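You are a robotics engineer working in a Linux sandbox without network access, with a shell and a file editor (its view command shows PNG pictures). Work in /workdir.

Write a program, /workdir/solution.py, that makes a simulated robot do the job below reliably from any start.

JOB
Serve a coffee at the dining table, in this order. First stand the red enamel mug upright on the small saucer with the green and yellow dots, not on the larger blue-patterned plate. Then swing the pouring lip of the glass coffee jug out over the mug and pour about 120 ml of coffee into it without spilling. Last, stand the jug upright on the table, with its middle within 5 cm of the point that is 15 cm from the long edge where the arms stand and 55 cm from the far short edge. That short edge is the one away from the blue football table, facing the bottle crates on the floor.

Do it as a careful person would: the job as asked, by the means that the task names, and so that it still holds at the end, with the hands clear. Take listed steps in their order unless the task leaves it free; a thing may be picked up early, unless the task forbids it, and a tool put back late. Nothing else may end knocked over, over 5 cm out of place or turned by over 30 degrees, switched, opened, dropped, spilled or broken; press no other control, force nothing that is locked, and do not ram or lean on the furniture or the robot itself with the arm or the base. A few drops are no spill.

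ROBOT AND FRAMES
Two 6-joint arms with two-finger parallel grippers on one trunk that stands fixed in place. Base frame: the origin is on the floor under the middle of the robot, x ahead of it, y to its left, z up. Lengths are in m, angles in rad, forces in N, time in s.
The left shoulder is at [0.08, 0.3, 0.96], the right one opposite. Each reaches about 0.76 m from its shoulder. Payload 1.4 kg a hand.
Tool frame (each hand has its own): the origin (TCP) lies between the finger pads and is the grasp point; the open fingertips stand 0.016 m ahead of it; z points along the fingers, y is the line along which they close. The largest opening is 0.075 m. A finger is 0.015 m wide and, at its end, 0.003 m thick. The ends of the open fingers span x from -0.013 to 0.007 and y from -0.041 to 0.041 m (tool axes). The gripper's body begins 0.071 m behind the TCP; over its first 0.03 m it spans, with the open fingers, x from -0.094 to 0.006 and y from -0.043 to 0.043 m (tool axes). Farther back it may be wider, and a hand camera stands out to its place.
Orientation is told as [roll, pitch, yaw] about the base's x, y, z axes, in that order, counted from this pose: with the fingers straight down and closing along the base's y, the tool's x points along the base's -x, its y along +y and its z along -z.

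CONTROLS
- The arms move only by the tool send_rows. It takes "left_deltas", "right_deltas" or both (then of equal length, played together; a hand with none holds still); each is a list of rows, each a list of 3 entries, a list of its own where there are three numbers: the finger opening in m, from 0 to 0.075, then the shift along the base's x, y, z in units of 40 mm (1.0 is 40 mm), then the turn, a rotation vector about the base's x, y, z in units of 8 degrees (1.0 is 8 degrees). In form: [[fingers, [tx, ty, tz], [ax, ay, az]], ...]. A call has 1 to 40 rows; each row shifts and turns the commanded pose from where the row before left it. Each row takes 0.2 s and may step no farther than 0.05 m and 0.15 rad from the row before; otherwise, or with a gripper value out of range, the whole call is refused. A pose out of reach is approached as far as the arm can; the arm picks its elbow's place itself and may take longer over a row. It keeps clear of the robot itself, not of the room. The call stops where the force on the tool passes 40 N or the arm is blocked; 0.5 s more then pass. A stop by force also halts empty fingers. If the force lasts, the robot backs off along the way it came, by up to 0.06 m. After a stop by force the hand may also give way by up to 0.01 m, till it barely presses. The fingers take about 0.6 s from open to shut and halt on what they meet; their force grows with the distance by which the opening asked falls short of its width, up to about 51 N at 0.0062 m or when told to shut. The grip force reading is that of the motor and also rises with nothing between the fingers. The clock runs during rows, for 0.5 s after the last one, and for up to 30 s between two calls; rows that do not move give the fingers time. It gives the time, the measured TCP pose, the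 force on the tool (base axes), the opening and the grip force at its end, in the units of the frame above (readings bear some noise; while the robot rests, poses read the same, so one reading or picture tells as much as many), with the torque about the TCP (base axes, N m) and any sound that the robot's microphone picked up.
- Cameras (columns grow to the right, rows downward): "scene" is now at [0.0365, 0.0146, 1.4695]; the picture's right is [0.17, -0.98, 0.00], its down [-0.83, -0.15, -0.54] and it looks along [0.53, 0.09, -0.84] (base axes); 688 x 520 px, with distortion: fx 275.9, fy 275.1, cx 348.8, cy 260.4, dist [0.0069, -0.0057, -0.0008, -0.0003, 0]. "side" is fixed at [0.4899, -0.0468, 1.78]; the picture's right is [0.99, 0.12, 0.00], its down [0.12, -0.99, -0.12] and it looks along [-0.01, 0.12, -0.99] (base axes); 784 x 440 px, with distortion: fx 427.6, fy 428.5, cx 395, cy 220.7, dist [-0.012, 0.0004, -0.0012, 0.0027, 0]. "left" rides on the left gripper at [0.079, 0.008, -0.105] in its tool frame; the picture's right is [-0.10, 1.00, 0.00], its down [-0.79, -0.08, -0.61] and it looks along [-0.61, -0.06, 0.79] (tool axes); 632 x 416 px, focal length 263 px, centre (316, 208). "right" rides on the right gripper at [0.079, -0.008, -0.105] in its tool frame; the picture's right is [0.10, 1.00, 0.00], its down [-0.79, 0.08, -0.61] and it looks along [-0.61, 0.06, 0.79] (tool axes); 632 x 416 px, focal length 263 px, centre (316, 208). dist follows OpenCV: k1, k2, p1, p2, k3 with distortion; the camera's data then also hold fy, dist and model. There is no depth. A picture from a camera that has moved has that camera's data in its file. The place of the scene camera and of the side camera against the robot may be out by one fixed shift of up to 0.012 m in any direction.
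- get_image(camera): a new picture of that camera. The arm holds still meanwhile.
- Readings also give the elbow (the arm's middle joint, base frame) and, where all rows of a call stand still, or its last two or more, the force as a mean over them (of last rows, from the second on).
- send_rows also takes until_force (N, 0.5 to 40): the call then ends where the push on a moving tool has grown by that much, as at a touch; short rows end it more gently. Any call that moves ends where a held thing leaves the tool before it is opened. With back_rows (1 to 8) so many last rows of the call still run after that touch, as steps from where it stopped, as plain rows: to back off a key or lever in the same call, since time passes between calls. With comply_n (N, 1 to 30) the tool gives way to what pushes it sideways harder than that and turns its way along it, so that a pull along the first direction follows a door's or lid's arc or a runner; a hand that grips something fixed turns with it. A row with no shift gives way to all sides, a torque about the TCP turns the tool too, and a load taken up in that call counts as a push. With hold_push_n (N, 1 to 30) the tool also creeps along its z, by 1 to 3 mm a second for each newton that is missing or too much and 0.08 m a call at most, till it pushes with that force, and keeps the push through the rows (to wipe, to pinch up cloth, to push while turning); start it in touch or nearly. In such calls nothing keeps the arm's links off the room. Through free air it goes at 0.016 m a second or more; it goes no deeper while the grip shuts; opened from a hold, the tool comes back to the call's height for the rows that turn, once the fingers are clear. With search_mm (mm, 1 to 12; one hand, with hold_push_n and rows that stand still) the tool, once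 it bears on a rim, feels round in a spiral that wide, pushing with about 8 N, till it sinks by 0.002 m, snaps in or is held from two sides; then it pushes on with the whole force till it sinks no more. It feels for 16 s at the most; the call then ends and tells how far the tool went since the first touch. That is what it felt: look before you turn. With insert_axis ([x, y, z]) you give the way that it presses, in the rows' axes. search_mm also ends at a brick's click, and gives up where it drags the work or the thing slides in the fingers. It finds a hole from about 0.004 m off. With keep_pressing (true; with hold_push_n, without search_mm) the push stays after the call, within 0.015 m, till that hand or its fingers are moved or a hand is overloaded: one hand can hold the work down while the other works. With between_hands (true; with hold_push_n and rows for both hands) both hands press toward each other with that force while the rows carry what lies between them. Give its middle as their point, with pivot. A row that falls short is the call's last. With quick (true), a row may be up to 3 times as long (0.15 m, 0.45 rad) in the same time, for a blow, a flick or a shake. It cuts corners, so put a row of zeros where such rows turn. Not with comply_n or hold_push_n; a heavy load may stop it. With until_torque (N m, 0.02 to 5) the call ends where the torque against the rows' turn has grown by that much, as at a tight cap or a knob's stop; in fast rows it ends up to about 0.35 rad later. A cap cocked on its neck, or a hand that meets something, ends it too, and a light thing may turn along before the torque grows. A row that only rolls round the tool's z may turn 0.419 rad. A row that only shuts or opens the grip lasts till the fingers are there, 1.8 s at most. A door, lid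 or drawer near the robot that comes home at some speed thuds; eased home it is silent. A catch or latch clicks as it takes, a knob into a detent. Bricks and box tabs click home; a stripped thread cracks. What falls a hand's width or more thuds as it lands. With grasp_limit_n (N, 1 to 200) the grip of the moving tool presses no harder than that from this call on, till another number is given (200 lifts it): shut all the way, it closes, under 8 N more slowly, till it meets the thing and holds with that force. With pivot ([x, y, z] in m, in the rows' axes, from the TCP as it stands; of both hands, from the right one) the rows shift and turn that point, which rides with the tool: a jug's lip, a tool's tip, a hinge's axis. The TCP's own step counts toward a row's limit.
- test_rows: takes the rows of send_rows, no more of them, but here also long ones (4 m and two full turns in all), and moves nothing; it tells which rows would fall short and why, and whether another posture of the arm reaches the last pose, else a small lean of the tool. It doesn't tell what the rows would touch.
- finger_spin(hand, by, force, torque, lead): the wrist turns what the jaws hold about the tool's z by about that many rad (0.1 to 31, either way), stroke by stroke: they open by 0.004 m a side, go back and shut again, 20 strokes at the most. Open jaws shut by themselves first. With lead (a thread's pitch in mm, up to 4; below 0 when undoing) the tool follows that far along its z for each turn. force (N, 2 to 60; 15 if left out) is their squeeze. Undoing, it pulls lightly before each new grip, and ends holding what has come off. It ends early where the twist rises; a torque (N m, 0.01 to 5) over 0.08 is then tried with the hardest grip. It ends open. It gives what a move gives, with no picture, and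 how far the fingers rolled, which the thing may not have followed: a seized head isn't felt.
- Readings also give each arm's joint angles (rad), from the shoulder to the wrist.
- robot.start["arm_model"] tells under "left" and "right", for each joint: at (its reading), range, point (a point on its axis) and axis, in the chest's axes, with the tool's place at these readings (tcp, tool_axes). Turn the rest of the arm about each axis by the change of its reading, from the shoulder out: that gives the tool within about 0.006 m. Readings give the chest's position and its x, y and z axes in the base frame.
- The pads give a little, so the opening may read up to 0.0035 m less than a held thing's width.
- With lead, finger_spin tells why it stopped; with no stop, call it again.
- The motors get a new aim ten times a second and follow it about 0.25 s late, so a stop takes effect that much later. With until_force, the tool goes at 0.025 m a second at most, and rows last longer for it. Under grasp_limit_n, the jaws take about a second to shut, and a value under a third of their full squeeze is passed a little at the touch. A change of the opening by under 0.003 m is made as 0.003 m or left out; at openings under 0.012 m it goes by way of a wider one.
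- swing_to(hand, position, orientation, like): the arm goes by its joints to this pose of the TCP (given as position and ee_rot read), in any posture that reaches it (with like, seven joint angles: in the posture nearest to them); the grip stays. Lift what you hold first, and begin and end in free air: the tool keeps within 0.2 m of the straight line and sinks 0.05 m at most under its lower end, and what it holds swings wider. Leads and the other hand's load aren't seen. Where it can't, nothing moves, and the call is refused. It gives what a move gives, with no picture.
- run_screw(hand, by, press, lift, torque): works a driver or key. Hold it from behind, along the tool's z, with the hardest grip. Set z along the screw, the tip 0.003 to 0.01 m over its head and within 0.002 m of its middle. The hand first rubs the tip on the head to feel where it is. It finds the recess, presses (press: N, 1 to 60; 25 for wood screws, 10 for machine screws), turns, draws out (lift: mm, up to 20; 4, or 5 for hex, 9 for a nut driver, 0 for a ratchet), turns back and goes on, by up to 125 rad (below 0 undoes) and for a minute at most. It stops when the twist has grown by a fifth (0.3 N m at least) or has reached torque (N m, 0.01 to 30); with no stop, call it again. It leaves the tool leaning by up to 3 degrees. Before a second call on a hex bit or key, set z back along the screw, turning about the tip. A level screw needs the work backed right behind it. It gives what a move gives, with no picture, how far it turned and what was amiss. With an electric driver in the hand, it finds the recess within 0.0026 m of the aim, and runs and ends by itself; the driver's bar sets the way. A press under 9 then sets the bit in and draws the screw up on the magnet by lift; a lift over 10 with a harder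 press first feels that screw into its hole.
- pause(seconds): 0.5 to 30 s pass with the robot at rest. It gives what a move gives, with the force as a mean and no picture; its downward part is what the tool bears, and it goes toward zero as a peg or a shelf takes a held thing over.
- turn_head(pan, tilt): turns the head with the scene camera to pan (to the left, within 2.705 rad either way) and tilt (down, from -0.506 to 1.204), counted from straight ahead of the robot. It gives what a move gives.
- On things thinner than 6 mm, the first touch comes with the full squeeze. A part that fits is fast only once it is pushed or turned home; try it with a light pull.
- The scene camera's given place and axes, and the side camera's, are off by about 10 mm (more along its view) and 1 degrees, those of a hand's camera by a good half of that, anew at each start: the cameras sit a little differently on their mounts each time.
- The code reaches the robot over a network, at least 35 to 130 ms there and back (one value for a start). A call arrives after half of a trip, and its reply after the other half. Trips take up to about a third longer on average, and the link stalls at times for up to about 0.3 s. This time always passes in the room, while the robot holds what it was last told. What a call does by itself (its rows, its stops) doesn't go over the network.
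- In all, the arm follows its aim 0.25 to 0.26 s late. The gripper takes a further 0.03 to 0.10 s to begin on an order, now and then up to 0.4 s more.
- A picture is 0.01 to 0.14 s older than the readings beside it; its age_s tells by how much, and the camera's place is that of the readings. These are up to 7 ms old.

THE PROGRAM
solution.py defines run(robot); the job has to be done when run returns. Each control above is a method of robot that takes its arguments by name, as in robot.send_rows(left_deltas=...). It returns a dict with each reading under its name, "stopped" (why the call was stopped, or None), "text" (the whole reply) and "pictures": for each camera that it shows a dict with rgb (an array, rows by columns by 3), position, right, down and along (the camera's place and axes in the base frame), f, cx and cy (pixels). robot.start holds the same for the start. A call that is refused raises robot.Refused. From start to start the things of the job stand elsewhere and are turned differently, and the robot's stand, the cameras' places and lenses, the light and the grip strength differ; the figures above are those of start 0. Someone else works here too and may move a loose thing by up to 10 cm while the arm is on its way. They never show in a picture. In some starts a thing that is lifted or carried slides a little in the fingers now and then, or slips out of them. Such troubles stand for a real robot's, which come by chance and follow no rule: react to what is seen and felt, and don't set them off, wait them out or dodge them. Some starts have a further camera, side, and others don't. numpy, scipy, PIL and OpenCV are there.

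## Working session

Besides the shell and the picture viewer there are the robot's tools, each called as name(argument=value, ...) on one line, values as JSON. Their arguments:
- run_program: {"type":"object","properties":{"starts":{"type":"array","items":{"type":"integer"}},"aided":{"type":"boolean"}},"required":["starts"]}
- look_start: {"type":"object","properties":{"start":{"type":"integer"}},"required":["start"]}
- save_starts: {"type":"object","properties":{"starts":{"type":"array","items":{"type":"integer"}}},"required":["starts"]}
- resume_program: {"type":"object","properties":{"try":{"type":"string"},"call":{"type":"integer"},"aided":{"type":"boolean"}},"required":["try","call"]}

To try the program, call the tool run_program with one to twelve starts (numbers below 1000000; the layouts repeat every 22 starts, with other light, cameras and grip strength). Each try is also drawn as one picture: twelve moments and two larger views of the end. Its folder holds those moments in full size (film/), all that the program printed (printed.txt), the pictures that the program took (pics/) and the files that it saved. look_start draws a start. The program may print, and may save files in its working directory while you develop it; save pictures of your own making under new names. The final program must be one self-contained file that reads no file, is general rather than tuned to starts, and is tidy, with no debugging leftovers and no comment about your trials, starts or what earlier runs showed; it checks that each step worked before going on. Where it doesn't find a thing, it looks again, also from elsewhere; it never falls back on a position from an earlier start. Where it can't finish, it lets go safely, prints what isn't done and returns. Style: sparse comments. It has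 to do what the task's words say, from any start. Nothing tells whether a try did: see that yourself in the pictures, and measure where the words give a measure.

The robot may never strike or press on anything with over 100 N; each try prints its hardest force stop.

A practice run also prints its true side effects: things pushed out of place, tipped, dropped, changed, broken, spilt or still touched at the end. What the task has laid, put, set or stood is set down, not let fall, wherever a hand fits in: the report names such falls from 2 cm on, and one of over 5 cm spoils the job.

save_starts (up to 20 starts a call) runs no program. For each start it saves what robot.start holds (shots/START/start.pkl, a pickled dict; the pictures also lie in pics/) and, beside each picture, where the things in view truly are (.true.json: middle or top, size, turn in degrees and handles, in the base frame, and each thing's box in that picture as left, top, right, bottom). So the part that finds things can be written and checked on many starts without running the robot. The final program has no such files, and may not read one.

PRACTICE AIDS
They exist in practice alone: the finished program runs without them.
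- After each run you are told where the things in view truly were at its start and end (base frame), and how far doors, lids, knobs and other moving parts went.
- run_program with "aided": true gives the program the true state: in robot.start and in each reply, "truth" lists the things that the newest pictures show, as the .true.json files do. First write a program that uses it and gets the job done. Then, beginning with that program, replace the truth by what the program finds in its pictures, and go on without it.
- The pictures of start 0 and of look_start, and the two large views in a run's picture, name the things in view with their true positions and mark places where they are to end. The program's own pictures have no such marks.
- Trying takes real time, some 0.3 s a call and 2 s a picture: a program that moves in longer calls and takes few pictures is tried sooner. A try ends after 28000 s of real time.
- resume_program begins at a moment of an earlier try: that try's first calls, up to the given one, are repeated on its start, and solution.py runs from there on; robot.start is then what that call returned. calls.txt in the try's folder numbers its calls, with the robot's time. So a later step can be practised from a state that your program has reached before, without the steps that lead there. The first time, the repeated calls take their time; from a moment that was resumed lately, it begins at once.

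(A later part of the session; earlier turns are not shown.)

```bash
cd /workdir && cat src/c_things.py src/d_rig.py
```

```text
# ---------------------------------------------------------------- the things
# Each has its origin under its middle. The mug's handle points along x, the jug's along -x.

TABLE_Z = 0.76
TABLE_AHEAD = np.array([0.82, -0.05, TABLE_Z])
TABLE_HALF, TABLE_LEG = np.array([0.42, 0.72]), np.array([0.335, 0.63])
MUG_RIM, MUG_TOP, MUG_BORE, MUG_FLOOR = 0.0394, 0.0783, 0.0365, 0.004
JUG_LIP = np.array([0.046, 0, 0.105])
SEAT, MIDDLE = 0.008 * Z, 0.04 * Z
ROD, ROD_Z, ROD_END = 0.0072, 0.0945, -0.1019


def mug_body(eye):
    facing, wall, below = heading(eye), line(0.012 * Z, 0.06 * Z, 8), eye[2] < 0.02
    return np.vstack([tube(*arc(MUG_RIM, MUG_TOP, facing, 1.5 if below else pi, 36), 0.0022, eye, DARK),
                      tube(*wall, np.interp(wall[0][:, 2], [0.01, 0.07], [0.0368, 0.0397]), eye, RED),
                      stroke(*arc(0.0376, 0.002, facing + pi * below, 1.0, 14), Z, RED)])


def mug_handle(eye):
    corners = [(0.048, 0, 0.0615), (0.069, 0, 0.058), (0.072, 0, 0.036), (0.05, 0, 0.022)]
    return np.vstack([tube(*line(a, b, 4), 0.004, eye, RED) for a, b in zip(corners, corners[1:])])


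def saucer_body(eye):
    return np.vstack([hoop(0.078, 0.0225, 0, pi, 48, -1, COOL), tube(*arc(0.0475, 0.009, 0, pi, 12), 0.001, eye, DARK)])


def jug_belly(eye):
    wall = line(0.01 * Z, 0.04 * Z, 5)
    return np.vstack([tube(*wall, np.interp(wall[0][:, 2], [0.01, 0.04], [0.0488, 0.0559]), eye, DARK),
                      stroke(*arc(0.0457, 0.003, heading(eye), 0.9, 10), Z, DARK)])


def jug_body(eye):
    """The far side of the band shows only from above."""
    facing, out = heading(eye), np.hypot(*eye[:2])
    near = np.arccos(min(0.0502 / out, 1)) - 0.25
    far = [stroke(*arc(0.0502, 0.0863, facing + pi, 1.0, 12), Z, BLACK),
           stroke(*arc(0.0511, 0.1011, facing + pi, 1.2, 16), -Z, BLACK)]
    return np.vstack([stroke(*arc(0.0502, 0.0863, facing, near, 16), Z, BLACK),
                      stroke(*arc(0.0502, 0.1013, facing, near, 16), -Z, BLACK),
                      tube(*line(0.0863 * Z, 0.1013 * Z, 2), 0.0502, eye, BLACK), jug_belly(eye),
                      *(far if eye[2] > 0.1 + 0.35 * out else [])])


def jug_mouth(eye):
    """The jug tipped toward the eye: its band mirrors the table then, all but the top face."""
    facing = heading(eye)
    return np.vstack([hoop(0.0509, 0.1013, facing, pi, 48, -1, GREY),
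                      hoop(0.0472, 0.1013, facing + pi, 1.4, 14, 1, GREY),
                      hoop(0.0445, 0.105, facing / 2, 0.8, 10, -1, DIM),
                      stroke(*arc(0.0502, 0.0863, facing + pi, 1.0, 10), Z, DARK), jug_belly(eye)])


def jug_handle(eye):
    x, z = ROD_END + 0.016, ROD_Z - 0.016
    points, tangents = (part[:, [0, 2, 1]] for part in arc(0.016, 0, 0.75 * pi, pi / 4, 4))
    return np.vstack([tube(*line((-0.056, 0, ROD_Z), (x, 0, ROD_Z), 6), ROD, eye, BLACK),
                      tube(points + [x, 0, z], tangents, ROD, eye, BLACK),
                      tube(*line((ROD_END, 0, z), (ROD_END, 0, 0.029), 8), ROD, eye, BLACK)])


# Likenesses take the logarithms of red, green and blue, less those of the table's wood.
def like_wood(r, g, b):
    return soft(abs(g - 0.55 * r - 0.45 * b), 0.06, 0.015) * soft(abs(r - b), 0.7, 0.4) * soft(r, -0.9, -0.5)


def like_enamel(r, g, b):
    return soft(r - 1.5 * g + 0.5 * b, 0.2, 0.45)


def like_china(r, g, b):
    return soft(b - r, 0.2, 0.4) * soft(b, 0.3, 0.55)


def like_dots(r, g, b):
    return soft(g - 0.45 * r - 0.55 * b, 0.02, 0.1) * soft(g, -0.2, 0.1)


def like_coffee(r, g, b):
    return soft(r, -0.3, -0.8) * soft(r - g, 0.15, 0.0)


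class Thing:
    """What a thing looks like, the balls that hold it (body first), and where it was last seen.

    Its wall is pinched at the radius and height `pinch`, where it leans inward by `lean`.
    """
    handle, pose, plain = None, None, 0.5

    def outline(self, eye):
        return np.vstack([self.body(eye), self.handle(eye)]) if self.handle else self.body(eye)


class Mug(Thing):
    name, body, handle = "mug", staticmethod(mug_body), staticmethod(mug_handle)
    weight, pinch, lean = 1.8, (0.038, 0.064), rad(-2)
    balls = np.array([[0, 0, 0.025, 0.045], [0, 0, 0.058, 0.045], [0.055, 0, 0.042, 0.028]])
    probes = [(like_enamel, np.vstack([ring(0.028, 0.012), ring(0.028, 0.04), ring(0.025, 0.07)]), 1.0),
              (like_enamel, ring(0.085, 0.04, 12), -1.0)]


class Saucer(Thing):
    name, body, plain = "saucer", staticmethod(saucer_body), 0.38
    balls = np.array([[*point, 0.025] for point in ring(0.058, 0.005, 10)])
    probes = [(like_china, ring(0.062, 0.016, 16), 0.6), (like_china, ring(0.095, 0.02, 16), -0.8),
              (like_dots, np.vstack([ring(0.012, 0.008, 6), ring(0.024, 0.008), ring(0.037, 0.008, 11)]), 0.6)]


class Jug(Thing):
    name, body, handle = "jug", staticmethod(jug_body), staticmethod(jug_handle)
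    weight, pinch, lean, plain = 8.2, (0.048, 0.088), rad(13), 0.42
    balls = np.array([[0, 0, 0.04, 0.058], [0, 0, 0.075, 0.058], [-0.085, 0, 0.088, 0.026], [-0.1, 0, 0.045, 0.02]])
    probes = [(like_coffee, np.vstack([ring(0.04, 0.012), ring(0.03, 0.03), ring(0.05, 0.094, 12)]), 1.0),
              (like_coffee, ring(0.1, 0.05, 12), -1.0)]


def top_grid(pitch):
    x, y = (np.arange(pitch - half, half, pitch) for half in TABLE_HALF)
    return np.stack(np.broadcast_arrays(x[:, None], y, 0.0), -1).reshape(-1, 3)


def tones(view, table):
    logs, spots = np.log(view.rgb + 8), view.project(table(top_grid(0.03)))
    if view.shows(spots).sum() < 10:
        return np.zeros((3,) + logs.shape[:2], np.float32)
    return np.moveaxis(logs - np.median(view.colours(spots[view.shows(spots)], logs), 0), -1, 0)


def probe(view, image, points):
    pixels = view.project(points)
    return view.colours(pixels, image) * view.shows(pixels)


def step_strength(inner, outer):
    """How plainly wood gives way to something else, at each of several distances from an edge."""
    return soft(norm(inner - outer), 0.2, 1.2).min(0)


def rough_table(view, tone, wood, colour):
    """The top's direction from its planks; its place from its edges and its two near legs."""
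    r, g, b = tone
    cells = np.stack(np.broadcast_arrays(*np.ogrid[-0.7:0.7:0.005, -1.3:1.3:0.005], 0.0), -1)
    middle = cells[70:210, 160:360] + TABLE_AHEAD
    slope = np.gradient(view.colours(view.project(middle), g))
    doubled = (slope[0] + 1j * slope[1]) ** 2 * cv2.erode(probe(view, wood, middle), np.ones((3, 3)))
    frame = upright(TABLE_AHEAD, np.angle((doubled / (abs(doubled) + 0.001)).sum()) / 2)

    pixels = view.project(frame(cells))
    flat, woody, shown = view.colours(pixels, colour), view.colours(pixels, wood), view.shows(pixels)
    score, half = 0, np.rint(TABLE_HALF / 0.005).astype(int)
    for axis, sign in ((0, -1), (0, 1), (1, -1), (1, 1)):
        inner, outer = (np.array([np.roll(flat, s * sign * k, axis) for k in (1, 2, 4)]) for s in (1, -1))
        edge = step_strength(inner, outer) * np.roll(woody, 4 * sign, axis) * np.roll(shown, -4 * sign, axis)
        length, play = np.ones((2, 2), int)
        length[axis], play[1 - axis] = 2 * half[1 - axis], 7
        side = cv2.blur(cv2.dilate(edge, np.ones(play[::-1])), length.tolist(), borderType=cv2.BORDER_CONSTANT)
        score = score + np.roll(side, -sign * half[axis], axis)
    dark = soft(g, -0.2, -0.9) * soft(r - b, -0.4, -0.2)
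    legs = sum(probe(view, dark, frame(cells - depth * Z)) for depth in (0.4, 0.52, 0.64)) / 3
    legs -= np.maximum(np.roll(legs, 30, 1), np.roll(legs, -30, 1))
    for sign in (-1, 1):
        score += 0.5 * np.roll(legs.clip(0), np.rint(TABLE_LEG * [1, sign] / 0.005).astype(int), (0, 1))
    inside = (abs(cells[..., :2]) < [0.28, 0.58]).all(-1)
    return frame @ Pose(cells[inside][score[inside].argmax()])


def find_table(view):
    """The table top as a rectangle of colour steps. It also levels the camera's pose."""
    r, g, b = tone = tones(view, Pose(TABLE_AHEAD))
    wood = cv2.blur(like_wood(r, g, b), (5, 5))
    colour = cv2.medianBlur(np.dstack([(g - 0.55 * r - 0.45 * b) / 0.05, g / 0.2, (r - b) / 0.25]), 3)
    start = rough_table(view, tone, wood, colour)
    corners = np.r_[TABLE_HALF, 0] * [[-1, -1, 0], [1, -1, 0], [1, 1, 0], [-1, 1, 0], [-1, -1, 0]]
    edge, onward = np.hstack([line(a, b, 50) for a, b in zip(corners, corners[1:])])

    def placed(v):
        table = upright(start.p + v[..., :3] * [1, 1, 0], start.yaw + v[..., 5])
        return table, (table + v[..., :3] * Z).turned(turn(v[..., 3:] * [1, 1, 0]), view.pose.p)

    spread, dice = np.array([0.03, 0.03, 0.012, 0.012, 0.012, 0.025]), np.random.default_rng(0)
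    best = spread * dice.normal(size=(40, 6))
    for blur in np.geomspace(0.012, 0.001, 16):
        tries = dice.multivariate_normal(best.mean(0), 1.6 * np.cov(best.T), 240)
        offsets = np.multiply.outer(np.outer([1, -1], blur + np.array([0.003, 0.009, 0.017])), np.cross(Z, onward))
        pixels = view.project(placed(tries)[1][:, None]((edge + offsets)[:, :, None]))
        seen = view.shows(pixels).all((0, 1)) * view.colours(pixels[0, -1], wood)
        steps = np.array([[view.colours(line_of_pixels, colour) for line_of_pixels in side] for side in pixels])
        merit = (step_strength(*steps) * seen).mean(-1)
        best = tries[np.argsort(0.003 * norm(tries / spread) ** 2 - merit)[:40]]
    table, seen = placed(best.mean(0))
    view.pose = table @ seen.inverse @ view.pose
    return Fit(table, np.median(merit))


def candidates(view, table, thing, count=3):
    """The places on the table whose colours are most like the thing's."""
    places, colours = table(top_grid(0.01)), tones(view, table)
    score = sum(weight * probe(view, like(*colours), places[:, None] + points).mean(1)
                for like, points, weight in thing.probes)
    found = []
    while len(found) < count and score.max() > 0.3:
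        best = places[score.argmax()]
        found.append(Fit(Pose(best), score.max()))
        score[norm(places - best) < 0.06] = 0
    return found


def contrast(view, outline, pose):
    seen = trace(view, outline, pose)
    if not len(seen.points):
        return 0.0
    inner, outer = (view.colours(seen.pixels + s * seen.normals) for s in (-1.5, 1.5))
    return np.clip((shade(inner, seen.tints) - shade(outer, seen.tints)) / (outer.mean(1) + 25), -0.3, 0.3).sum()


def with_handle(view, thing, pose):
    """The pose turned about its own axis to where the handle shows best."""
    if not thing.handle:
        return pose
    turns = [pose @ upright(0 * Z, yaw) for yaw in rad(np.arange(0, 360, 3))]
    return max(turns, key=lambda turned: contrast(view, thing.handle, turned))


# How far to search in pixels and in yaw, the shift and turn to expect, and how often to shake a poor fit loose.
Search = namedtuple("Search", "window yaws spread shakes")
FROM_ABOVE = Search(12, [0], np.array([0.02, 0.02, 0.003, 0.02, 0.02, 0.02]), 0)
ASKEW = Search(12, [0], np.array([0.02, 0.02, 0.004, 0.25, 0.25, 0.25]), 0)
FIRST_LOOK = Search(90, [0, -0.09, 0.09], np.array([0.03, 0.03, 0.03, 0.06, 0.06, 0.12]), 30)
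NEXT_LOOK = Search(22, [0], np.array([0.006, 0.006, 0.006, 0.04, 0.04, 0.04]), 20)
JUST_GRIPPED = Search(22, [0, -0.12, 0.12], np.array([0.006, 0.006, 0.006, 0.04, 0.04, 0.1]), 20)
IN_OTHER_HAND = Search(50, [0], np.array([0.015, 0.015, 0.015, 0.06, 0.06, 0.12]), 30)


def fit_near(view, outline, guess, search):
    """The best fit near a guess; the farther from it a fit lies, the more it has to show."""
    def judged(start):
        fit = refine([view], outline, start, search.spread, prior=Pose(start.p, guess.R))
        if not fit.pose:
            return fit
        change = np.r_[fit.pose(CENTRE) - guess(CENTRE), turn_vector(fit.pose.R @ guess.R.T)] / search.spread
        return Fit(fit.pose, fit.quality - min(0.015 * change @ change, 0.12))

    ranges = np.arange(-3, 4) * search.window / 4000
    starts = [start for yaw in search.yaws
              for start in sweep(view, outline, guess @ upright(0 * Z, yaw), search.window, ranges, 5)]
    best, dice = best_of(map(judged, [guess, *starts])), np.random.default_rng(0)
    for _ in range(search.shakes):
        if best.pose and best.quality < 0.58:
            centre, (shift, twist) = best.pose(CENTRE), dice.normal(size=(2, 3))
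            shaken = best.pose.turned(turn(twist * search.spread[3:]), centre) + 0.002 * shift
            best = best_of([best, judged(shaken + 0.04 * dice.normal() * (centre - view.pose.p))])
    return best


def mug_askew(view, place):
    """The best fit of a mug that leans on something or lies on its side. One that shows its mouth is surer."""
    tilt, axis = combinations(rad([20, 45, 88]), rad(np.arange(0, 360, 40)))
    poses = Pose(R=turn(level(axis), tilt)) @ Pose(-MIDDLE)
    poses.p[:, 2] = MUG_BORE * sin(tilt)
    fits = [fit_near(view, mug_body, pose + place, ASKEW) for pose in poses]
    return best_of([Fit(pose, quality - 0.12 * (pose.inverse(view.pose.p)[2] < 0.2)) for pose, quality in fits if pose])


def coffee_in_jug(view, pose):
    """The height of the coffee, from the far edge of its surface."""
    def surface(z):
        radius = np.interp(z, [0.01, 0.04, 0.05, 0.086], [0.0488, 0.0559, 0.0555, 0.047])
        return lambda eye: stroke(*arc(radius, z, heading(eye) + pi, 1.1, 30), -Z, DARK)

    heights = np.arange(0.02, 0.075, 0.0005)
    steps = np.array([contrast(view, surface(z), pose) for z in heights])
    return np.average(heights, weights=(steps - 0.7 * steps.max()).clip(1e-9))


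def coffee_in_mug(view, pose):
    """The millilitres in the mug, from how far down its far wall is red."""
    heights = np.arange(0.07, MUG_FLOOR, -0.0002)
    facing = heading(pose.inverse(view.pose.p))
    wall = pose(ring(MUG_BORE, 0, 72)[27:45] @ turn(Z, facing + pi).T + along(Z, heights)[:, None])
    r, g, _ = np.moveaxis(view.colours(view.project(wall)), -1, 0)
    red = np.median((r - g) / (r + g + 20), axis=1)
    wet = heights[red < 0.45 * np.maximum.accumulate(red)]
    return 1e6 * pi * MUG_BORE ** 2 * (wet.max(initial=MUG_FLOOR) - MUG_FLOOR)

# ---------------------------------------------------------------- the robot

def step(a, b):
    return b.p - a.p, turn_vector(b.R @ a.R.T)


def stepped(pose, shift, twist):
    return Pose(pose.p + shift, turn(twist) @ pose.R)


def eased(knots, speed, spin, most):
    """Poses 0.2 s apart along straight legs, easing in and out; speed in m/s, spin in rad/s."""
    legs = [step(a, b) for a, b in zip(knots, knots[1:])]
    times = np.cumsum([0] + [max(norm(shift) / speed, norm(twist) / spin, 1e-3) for shift, twist in legs])
    ramp = min(3, int(times[-1] / 0.4))
    count = min(int(np.ceil(times[-1] / 0.2)) + ramp, most)
    pace = np.minimum(np.minimum(np.arange(1, count + 1), np.arange(count, 0, -1)), ramp + 1)
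    path = []
    for t in times[-1] * np.cumsum(pace) / pace.sum():
        i = min(np.searchsorted(times, t), len(legs)) - 1
        part = (t - times[i]) / (times[i + 1] - times[i])
        path.append(stepped(knots[i], part * legs[i][0], part * legs[i][1]))
    return path


class Arm:
    """One arm. It keeps track of the commanded pose, which leads the measured one under a load."""

    def __init__(self, rig, hand):
        self.rig, self.hand = rig, hand
        self.opening, self.gripped, self.load = OPEN, OPEN, NO_LOAD
        self.command = self.aim = self.pose
        self.twist, self.offset, self.adrift = Pose(), 0 * Z, False
        self.mount, self.lens, self.failures = camera_mount(hand), None, []

    @property
    def pose(self):
        rolled = Rotation.from_euler("xyz", self.rig.state[self.hand + "_ee_rot"]).as_matrix()
        return Pose(self.rig.state[self.hand + "_position"], rolled @ FINGERS_DOWN)

    @property
    def width(self):
        return self.rig.state[self.hand + "_width"]

    @property
    def wedged(self):
        """The angle by which a handle has tipped between the fingers, from how far it has pushed them apart."""
        return 50 * max(0.0, self.width - self.gripped)

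    @property
    def laden(self):
        return self.load.weight > 0 and self.width > 0.001

    def align(self, expected, seen, grip):
        """Note how a thing lies to this arm, against the head's view of it."""
        self.twist, self.offset = grip.inverse @ Pose(R=expected.R.T @ seen.R) @ grip, seen.p - expected.p

    def own(self, poses):
        """Tool poses from the head's view of the table, as this arm has found things to lie."""
        return poses @ self.twist + self.offset

    def common(self, pose):
        """The reverse of `own`."""
        return (pose + -self.offset) @ self.twist.inverse

    def check_hold(self):
        if abs(self.width - self.gripped) > 0.0035:
            raise Slip(f"the load has slipped in the {self.hand} hand")

    def trust(self, poses):
        """Less than 1 where the fingers would point as they did when something went wrong."""
        return np.prod([1 - 0.5 * soft(norm(poses.up - way), 0.5, 0.1) for way in self.failures], 0)

    def send(self, commands):
        """Play commanded poses, one a row."""
        rows, halfway = [], []
        for command in commands:
            shift, twist = step(self.command, command)
            parts = int(max(norm(shift) / 0.049, norm(twist) / 0.148)) + 1
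            rows += [[self.opening, (shift / parts / 0.04).tolist(), (twist / parts / rad(8)).tolist()]] * parts
            halfway += [stepped(self.command, k * shift, k * twist) for k in (np.arange(parts) + 0.5) / parts]
            self.command = command
        for i in range(0, len(rows), 40):
            reply = self.rig.call("send_rows", **{self.hand + "_deltas": rows[i:i + 40]})
            if reply["stopped"]:
                self.command = self.aim = self.pose
                raise Trouble(f"the {self.hand} arm stopped: {reply['stopped']}")
            short = "".join(str(text) for key, text in reply.items() if "out of reach" in key)
            if short:
                last_row = i + int(re.search(r"\d+", short).group())
                self.command, self.aim, self.adrift = halfway[last_row - 1], self.pose, True
                if self.laden:
                    raise Trouble(f"the {self.hand} arm fell short with its load")
                return

    def regain_track(self):
        """A move that falls short leaves the command in doubt; at rest in free air, the measured pose tells it."""
        if self.adrift:
            self.command = self.aim = self.pose
            self.adrift = False

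    def course(self, poses, speed, spin, most=80):
        path = eased([self.aim, *poses], speed, spin, most)
        self.aim = path[-1]
        return [braced(self.hand, pose, self.load) for pose in path]

    def taking_up(self, rows):
        """Commands that keep the tool in place while its load grows from nothing."""
        weights = np.linspace(0, self.load.weight, rows + 1)
        return [braced(self.hand, self.aim, Load(weight, self.load.middle)) for weight in weights]

    def move(self, *poses, speed=0.22, spin=0.7):
        commands = self.course(poses, speed, spin)
        self.send(commands + commands[-1:])

    def nudge(self, pose):
        """Move by what the measured pose lacks of `pose`."""
        self.move(stepped(self.aim, *step(self.pose, pose)), speed=0.05, spin=0.25)

    def settle(self, pose, within=0.0015):
        """Work off what friction leaves of a move."""
        for _ in range(3):
            shift, twist = step(self.pose, pose)
            if norm(shift) > within or norm(twist) > 8 * within:
                self.nudge(pose)

    def grip(self, opening):
        self.opening = opening
        self.send([self.command] * 4)
        self.gripped = self.width

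    def calibrate(self, pictures):
        """Find the camera on the hand, and what it can see past the open fingers."""
        fit = fit_mount(self.hand, pictures)
        if fit.quality > 0.3:
            self.mount = fit.pose
        self.lens = View(pictures[-1])
        self.lens.pose = self.mount
        for solid in hand_solids(OPEN):
            self.lens.cover(solid)

    def look(self):
        view = View(self.rig.picture(self.hand))
        view.hand = view.pose @ camera_mount(self.hand).inverse
        view.pose = view.hand @ self.mount
        for solid in hand_solids(self.width):
            view.cover(view.hand(solid))
        return view


class Rig:
    def __init__(self, robot):
        self.robot, self.state = robot, dict(robot.start)
        self.arms = [Arm(self, hand) for hand in SIDE]
        self.head_mount = Pose()

    def other(self, arm):
        return self.arms[arm is self.arms[0]]

    def call(self, control, **arguments):
        try:
            reply = getattr(self.robot, control)(**arguments)
        except self.robot.Refused as refusal:
            raise Trouble(f"{control} was refused: {refusal}") from refusal
        self.state.update(reply)
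        return reply

    def picture(self, camera):
        return self.robot.get_image(camera=camera)["pictures"][camera]

    def look(self, pan, tilt=0.85):
        if norm(np.subtract(self.state["head pan, tilt"], [pan, tilt])) > 0.02:
            self.call("turn_head", pan=float(pan), tilt=tilt)
        view = View(self.picture("scene"))
        view.pose = view.pose @ self.head_mount
        for arm in self.arms:
            view.cover_balls(arm_balls(arm.hand, arm.pose) + [0, 0, 0, 0.015])
        return view
```

```bash
cd /workdir && cat src/e_plan.py
```

```text
# ---------------------------------------------------------------- planning
# An ease is 1 well within reach and clear of everything, and below 0 where a pose cannot be had.

HEAD_POLE = np.array([[0, 0, z, 0.07] for z in np.arange(0.9, 1.6, 0.1)])
TRUNK_FRONT = 0.22
HOPELESS = 50
PROGRESS = np.linspace(0, 1, 11)
STAND_OFF, LIFT = 0.085, 0.016
READY_TILT, LEAN = rad(25), rad(14)
FULCRUM = np.array([-0.056, 0, ROD_Z - ROD])

# The opening to come with, the widths of a sound grip, the line in the tool frame that it may rock about, and its dips.
Hold = namedtuple("Hold", "opening widths hinge axis least_dip best_dip")
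BY_RIM = Hold(0.04, (0.002, 0.012), 0 * Z, Y, rad(38), rad(53))
BY_HANDLE = Hold(0.03, (0.012, 0.0195), -0.024 * Z, turn(Y, rad(27)) @ X, rad(-1), rad(8))


def strain(ease):
    return 9 * (1 - np.clip(ease, -1, 1)) ** 3 + HOPELESS * (ease < 0)


class Room:
    """The space left by the table, the job's things, the arms, and all else on the table that is not wood.

    What a view does not show is taken over from the room as it was before.
    """

    def __init__(self, rig, table, view, things, before):
        self.rig, self.table, self.things = rig, table, things
        self.corner = np.r_[-TABLE_HALF - 0.1, 0]
        cells = self.corner + 0.01 * np.moveaxis(np.indices((105, 165, 30)), 0, -1)
        top = table(cells[:, :, 0])
        for thing in things:
            for part in filter(None, (thing.body, thing.handle)):
                view.cover(thing.pose(part(thing.pose.inverse(view.pose.p))[:, 0]))
        stood = np.min([norm(top - thing.pose.p) for thing in things], 0) < 0.06
        self.unseen = ~view.shows(view.project(top)) & ~stood & (before.unseen if before else True)

        r, g, b = tones(view, table)
        foreign = np.float32(cv2.blur(np.hypot((g - 0.55 * r - 0.45 * b) / 0.08, (r - b) / 0.22), (3, 3)) > 1)
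        foreign = cv2.morphologyEx(foreign, cv2.MORPH_OPEN, np.ones((3, 3)))
        solid = (probe(view, foreign, table(cells)) > 0.5) & (abs(cells) < [*TABLE_HALF - 0.03, 0.16]).all(-1)
        solid[..., 0] = binary_opening(solid[..., 0], np.ones((2, 2))) & (top[..., 0] > TRUNK_FRONT)
        bowls = binary_opening(solid[..., 7], np.ones((9, 9)))
        solid[bowls, :8] = True
        self.solid = np.where(view.shows(view.project(table(cells))), solid, before.solid) if before else solid
        self.distances = 0.01 * distance_transform_edt(~np.logical_and.accumulate(self.solid, 2))

    def cells(self, points):
        return np.moveaxis(self.table.inverse(points) - self.corner, -1, 0) / 0.01

    def doubt(self, stands):
        """The cost of standing a thing where the table has not been seen."""
        feet = self.cells(stands.p[..., None, :] + ring(0.045, 0, 12))[:2]
        return 60 * map_coordinates(np.float32(self.unseen), feet, order=1, mode="nearest").mean(-1)

    def clearance(self, balls, skip=(), extra=HEAD_POLE):
        clutter = map_coordinates(self.distances, self.cells(balls[..., :3]), order=1, mode="nearest") - balls[..., 3]
        known = [thing.pose.place(thing.balls) for thing in self.things if thing not in skip]
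        return np.minimum(clutter.min(-1), gap(balls, np.vstack([*known, extra])))

    def arm_clearance(self, arm, poses, skip=()):
        balls, other = arm_balls(arm.hand, poses), self.rig.other(arm)
        local = self.table.inverse(balls[..., :3])
        outside = np.concatenate([abs(local[..., :2]) - TABLE_HALF, local[..., 2:]], -1).clip(0)
        robot = np.vstack([HEAD_POLE, arm_balls(other.hand, other.pose)])
        return np.minimum((norm(outside) - balls[..., 3]).min(-1), self.clearance(balls, skip, robot))

    def ease(self, arm, poses, skip=(), load=NO_LOAD):
        reach = slack(arm.hand, arm.own(poses), load)
        return np.minimum(reach / 0.2, self.arm_clearance(arm, poses, skip) / 0.03).clip(max=1) * arm.trust(poses)

    def elbow_room(self, thing, poses, skip=()):
        """How far a thing stays from all others and from the table's edges."""
        inside = (TABLE_HALF - abs(self.table.inverse(poses.p)[..., :2])).min(-1) - 0.04
        return np.minimum(self.clearance(poses.place(thing.balls), (thing, *skip)), inside)

    def squeeze(self, thing, routes, skip=()):
        """The cost of routes that pass nearer to something than they begin and end."""
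        room = self.elbow_room(thing, routes, skip)
        wanted = np.minimum(np.minimum(room[..., :1], room[..., -1:]), 0.03)
        return 150 * (wanted - room).clip(0).max(-1)


def backed_off(grip, distance=STAND_OFF):
    """On the way to a grip, along the middle line of the wedge-shaped fingers."""
    return grip @ Pose([-min(0.36 * distance, 0.018), 0, -distance])


def relief(arm, poses, pivot, axes):
    """The least turn about a pivot, round one of these axes, that keeps all the poses off the arm's limits."""
    twists = np.multiply.outer(rad(np.arange(-15, 16)), axes).reshape(-1, 3)
    reach = slack(arm.hand, poses.turned(turn(twists)[:, None], pivot), arm.load).min(1)
    return twists[np.argmax(reach.clip(max=0.06) - 0.05 * norm(twists))]


def relieved(arm, pose, pivot, axes):
    return pose.turned(turn(relief(arm, pose, pivot, axes)), pivot)


def free_way(room, arm, goal):
    """Poses along a swing of the joints, bent as little as keeps the arm clear."""
    first, last = (joints_for(arm.hand, pose)[0] for pose in (arm.aim, goal))
    t = np.linspace(0, 1, 21)[:, None]
    bends = np.stack(combinations((0, -0.25, -0.5, 0.25), (0, -0.12, -0.25, -0.5, -0.8), (0, -0.2, 0.3, 0.6),
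                                  (0, 0.4), [0], [0]), 1)
    angles = first + t * (last - first) + sin(pi * t) * bends[:, None]
    poses = chain(arm.hand, angles)[0]
    clear = room.arm_clearance(arm, poses)
    gone = np.pad(norm(np.diff(poses.p, axis=1)).cumsum(1), ((0, 0), (1, 0)))
    wanted = np.minimum(np.minimum(clear[:, :1] + 0.3 * gone, clear[:, -1:] + 0.3 * (gone[:, -1:] - gone)), 0.05)
    limits = np.minimum(angles - np.maximum(JOINT_LOW, [-3, -3, 0.35, -3, -3, -3]), JOINT_HIGH - angles).min(-1)
    cost = 100 * (wanted - clear).clip(0).max(1) + norm(bends) + HOPELESS * (limits[:, 1:-1].min(1) < 0)
    return [*poses[cost.argmin(), 1:-1], goal]


def routes_from(start, places, turns, bows):
    """Routes of a thing, each bowed out of the straight line. One that is askew is righted in their first half."""
    askew = turn_vector(between(Z, start.up))
    start = start.turned(turn(-askew), start(MIDDLE))
    line_to = start.p + PROGRESS[:, None] * (places - start.p)[..., None, :]
    routes = upright(line_to + sin(pi * PROGRESS)[:, None] * bows[:, None], start.yaw + np.outer(turns, PROGRESS))
    return routes.turned(turn(askew, soft(PROGRESS, 0.5, 0)), routes(MIDDLE))


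def bowed_routes(room, thing, places, turns, costs, skip=()):
    """The cheapest routes of a thing to any of these places and turns."""
    i, bow = combinations(np.arange(len(turns)), (0, -0.04, -0.08, 0.04))
    routes = routes_from(thing.pose, (places + 0 * level(turns))[i], turns[i], along(room.table.R[:, 0], bow))
    costs = costs[i] + 8 * abs(bow) + room.squeeze(thing, routes + LIFT * Z, skip)
    best = np.argsort(costs)[:24]
    return routes[best], costs[best]


Stroke = namedtuple("Stroke", "cost arm grip route whole")


def remoteness(thing, stands):
    """The cost of having to take a thing up by its rim at these poses."""
    rims = stands.p + thing.pinch[1] * Z
    reach = np.max([slack(hand, Pose(rims, pointing(bearing(hand, rims), rad(42)))) for hand in SIDE], 0)
    return 4 * soft(reach, 0.4, -0.2) ** 2 + 12 * soft(reach, 0, -0.2)


def awkwardness(hold, grips):
    dip = np.arcsin(-grips.up[..., 2])
    return 3 * (dip - hold.best_dip) ** 2 + 5 * (dip < hold.least_dip)


def rocked(room, arm, thing, hold, grip, route):
    """The grip, rocked about its hinge as far as the thing's route needs."""
    rocks = rad(np.arange(-10, 11, 2))
    grips, load = grip @ Pose().turned(turn(hold.axis, rocks), hold.hinge), Load(thing.weight, grip.inverse(MIDDLE))
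    ease = np.min([room.ease(arm, pose @ grips, [thing], load) for pose in (thing.pose, *route)], 0)
    return grips[np.argmin(strain(ease) + awkwardness(hold, grips) + 6 * abs(rocks))]


def plan_stroke(room, thing, routes, costs):
    """The pinch on the rim that takes a thing farthest along one of its routes."""
    side, dip, angle = combinations((-1, 1), rad([34, 42, 50, 58, 68]), rad(np.arange(0, 360, 10)))
    grips = Pose(thing.pinch[0] * level(angle + side * pi / 2) + thing.pinch[1] * Z,
                 turn(level(angle), side * thing.lean) @ pointing(angle, dip))
    short = 1.5 + 5 * (1 - PROGRESS) + room.doubt(routes) + remoteness(thing, routes)
    short += HOPELESS * ((room.elbow_room(thing, routes) < 0.015) | (routes.tilt > 0.1))
    short[:, 0], short[:, -1] = HOPELESS, 0
    strokes, awkward = [], awkwardness(BY_RIM, grips)
    for arm in room.rig.arms:
        tools = thing.pose @ grips
        first = np.min([room.ease(arm, tools, [thing]), room.ease(arm, backed_off(tools), [thing]),
                        gap(grips.place(HAND_BALLS), thing.balls[2:]) / 0.012], 0)
        fit = np.argsort(strain(first) + awkward)[:80]
        held = grips[fit][:, None]
        ease = room.ease(arm, (routes + LIFT * Z)[:, None] @ held, [thing], Load(thing.weight, held.inverse(MIDDLE)))
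        ease = np.minimum(np.minimum.accumulate(ease, -1), first[fit, None])
        cost = (costs[:, None] + short)[:, None] + strain(ease) + awkward[fit, None]
        route, grip, end = np.unravel_index(cost.argmin(), cost.shape)
        strokes.append(Stroke(cost.min(), arm, held[grip, 0], routes[route, :end + 1], PROGRESS[end] == 1))
    return min(strokes, key=lambda stroke: stroke.cost)


def plan_watch(room, arm, target, wanted, busy, blockers, lowest, facing=None):
    """A pose from which this hand's camera sees the wanted points, clear of the busy balls; and its cost."""
    yaw, elevation, distance, aside, roll = combinations(
        bearing(arm.hand, target) + rad(np.arange(-90, 91, 10)), lowest + rad([0, 6, 12]), (0.25, 0.3, 0.35, 0.41),
        (-0.45, 0, 0.45), rad([-75, -50, -25, 0, 25, 50, 75]))
    sight = Pose(target, pointing(yaw, elevation, roll)).back(distance)
    poses = sight @ Pose(R=turn(X, aside) @ turn(Y, rad(15))) @ Pose(-arm.mount.p)
    cost = 5 * (distance - 0.25) + 0.6 * abs(aside) + 0.3 * abs(roll) + (elevation - lowest)
    if facing is not None:
        cost += 4 * (abs(wrap(yaw - facing)) - rad(55)).clip(0) ** 2 + HOPELESS * (abs(wrap(yaw - facing)) > rad(95))
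    cost += strain(np.minimum(slack(arm.hand, poses) / 0.15, room.clearance(arm_balls(arm.hand, poses)) / 0.04))
    keep = cost < cost.min() + 6
    poses, sight, cost = poses[keep], sight[keep], cost[keep]
    cost += strain((gap(arm_balls(arm.hand, poses), busy) - 0.055) / 0.07) + strain(arm.trust(poses))
    cost += 10 * (1 - arm.lens.shows(arm.lens.project(poses.inverse[:, None](wanted))).mean(1))
    cost += 60 * (-gap(sight.place(np.outer(np.arange(0.03, 0.2, 0.03), [0, 0, 1, 0.15])), blockers)).clip(0)
    return poses[cost.argmin()], cost.min()


def handle_grip(hand, dip):
    """Fingers above and below the whole of the handle's top bar, from the side that faces the robot."""
    axes = turn(X, dip) @ pointing(-pi / 2, 0, -pi / 2) @ turn(Y, rad(-27))
    return as_right(hand, Pose([-0.0845, 0, ROD_Z], axes) @ Pose(-BY_HANDLE.hinge))


def tipped(angle):
    """The jug tipped forward over the lower finger."""
    return Pose().turned(turn(Y, angle), FULCRUM)


def pouring(rim, azimuth, tilt):
    """The jug's pose with its lip over the mug, as low as its belly allows."""
    height = np.interp(tilt, rad([25, 40, 48, 55, 65, 75]), [0.125, 0.078, 0.063, 0.055, 0.046, 0.041])
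    return Pose(rim + along(Z, height) - 0.008 * level(azimuth), turn(Z, azimuth) @ turn(Y, tilt)) @ Pose(-JUG_LIP)


def tipping(tool, held, azimuth, now, tilts):
    """Tool poses that tip the jug about its lip, which sinks as the belly rises."""
    lip = (tool @ held.inverse)(JUG_LIP)
    drop = pouring(lip, azimuth, tilts)(JUG_LIP) - pouring(lip, azimuth, now)(JUG_LIP)
    return tool.turned(turn(level(azimuth + pi / 2), tilts - now), lip) + drop


def pour_poses(rim, azimuth):
    """The jug's poses from its arrival to the steepest tilt."""
    jugs = pouring(rim, azimuth, np.r_[READY_TILT, READY_TILT, rad([43, 55, 68, 78])])
    return jugs @ tipped(np.r_[-READY_TILT - LEAN, np.zeros(5)])


def lowest_of_rim(jug):
    return jug(JUG_LIP * Z) + JUG_LIP[0] * unit(jug.up[2] * jug.up - Z)


def pour_costs(room, arm, jug, rim, grip, azimuths):
    """The arm stalls where it has to rest with too much sag, so that counts as well."""
    tools = pour_poses(rim, azimuths[:, None]) @ grip
    load = Load(jug.weight, grip.inverse(MIDDLE))
    sag = norm(braced(arm.hand, tools, load).p - tools.p)[:, :4].max(1)
    return strain(np.minimum(room.ease(arm, tools, [jug], load).min(1), (0.073 - sag) / 0.014))


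def watch_pour(room, arm, jug, rim, grip, azimuth):
    jugs = pour_poses(rim, azimuth)
    hands = arm_balls(arm.hand, jugs @ grip)
    busy = np.concatenate([hands, jugs.place(jug.balls)], 1).reshape(-1, 4)
    mouths = [jug(ring(0.055, 0.1)) for jug in jugs[1:3]]
    wanted = np.vstack([rim + ring(0.05, 0, 12), jugs[2](ring(0.05, 0.02)), *mouths])
    return plan_watch(room, room.rig.other(arm), rim, wanted, busy, hands[2], rad(47), azimuth + pi)


Pour = namedtuple("Pour", "cost arm grip azimuth")


def plan_pour(room, jug, rim):
    """Which hand pours, with which grip and toward where, so that the other can watch."""
    options = []
    for arm in room.rig.arms:
        azimuths = -SIDE[arm.hand] * rad(np.arange(0, 150, 3))
        for dip in rad([0, 8, 16]):
            grip = handle_grip(arm.hand, dip)
            costs = pour_costs(room, arm, jug, rim, grip, azimuths) + fetch_costs(room, arm, jug, grip, jug.pose)
            costs += 3.5 * (arm.hand == "left") - dip
            options += [Pour(cost, arm, grip, azimuth) for cost, azimuth in zip(costs, azimuths) if cost < HOPELESS]
    best = Pour(HOPELESS, None, None, None)
    for option in sorted(options, key=lambda option: option.cost)[:32]:
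        if option.cost + 1 < best.cost:
            cost = option.cost + watch_pour(room, option.arm, jug, rim, option.grip, option.azimuth)[1]
            best = option._replace(cost=cost) if cost < best.cost else best
    if not best.arm:
        raise Trouble("neither hand can pour where the mug stands")
    return best


def leaned(grip, lean, dip):
    """The jug leaned back in the hand, with the fingers dipped to spare the wrist."""
    return tipped(-lean).turned(turn(unit(np.cross(Z, grip.up)), dip), grip.p)


def stand_costs(room, arm, jug, grip, stands, lean=LEAN):
    """The cost of taking the jug up, or setting it down, by its handle at these poses."""
    tools, load = stands @ grip, Load(jug.weight, grip.inverse(MIDDLE))
    lifted = (stands + 0.03 * Z) @ leaned(grip, lean, rad(3)) @ grip
    return strain(np.min([room.ease(arm, backed_off(tools), [jug]), room.ease(arm, tools, [jug], load),
                          room.ease(arm, lifted, [jug], load)], 0))


def fetch_costs(room, arm, jug, grip, stands):
    """The cost of getting hold of the jug at these poses, by its handle or else by its rim."""
    return np.minimum(stand_costs(room, arm, jug, grip, stands), remoteness(jug, stands))


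def free_stands(room, jug, place):
    """Poses for the jug at and around a place, and how cramped each one is."""
    x, y, yaw = combinations(np.arange(-4, 5) * 0.03, np.arange(-8, 9) * 0.04, rad(np.arange(-180, 180, 10)))
    stands = upright(place + np.c_[x, y, 0 * x] @ room.table.R.T, yaw)
    spare = room.elbow_room(jug, stands)
    return stands[spare > 0.005], 60 * (0.035 - spare[spare > 0.005]).clip(0)


def plan_carry(room, arm, jug, grip, stand, over, lean=LEAN):
    """The jug's poses from just above its stand to over the mug, and their cost.

    It leans back on the way, so that it stays on the fingers and keeps its coffee should the grip give.
    """
    rise, bow, hop, dip = combinations((0.04, 0.08, 0.12), (0, -0.05, 0.05), (0, 0.04), rad([0, 3, 6, 9]))
    bows = along(room.table.R[:, 0], bow) + along(Z, hop)
    routes = routes_from(stand, over.p, wrap(over.yaw - stand.yaw) + 0 * bow, bows)[:, [0, *range(len(PROGRESS))]]
    heights = np.c_[0.03 + 0 * rise, np.outer(rise, 1 - PROGRESS)]
    routes = (routes + along(Z, heights)) @ leaned(grip, lean, dip)[:, None]
    ease = room.ease(arm, routes @ grip, [jug], Load(jug.weight, grip.inverse(MIDDLE))).min(1)
    cost = strain(ease) + room.squeeze(jug, routes[:, 1:]) + 6 * (rise + abs(bow) + hop) + 12 * dip
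    return routes[cost.argmin()], cost.min()
```

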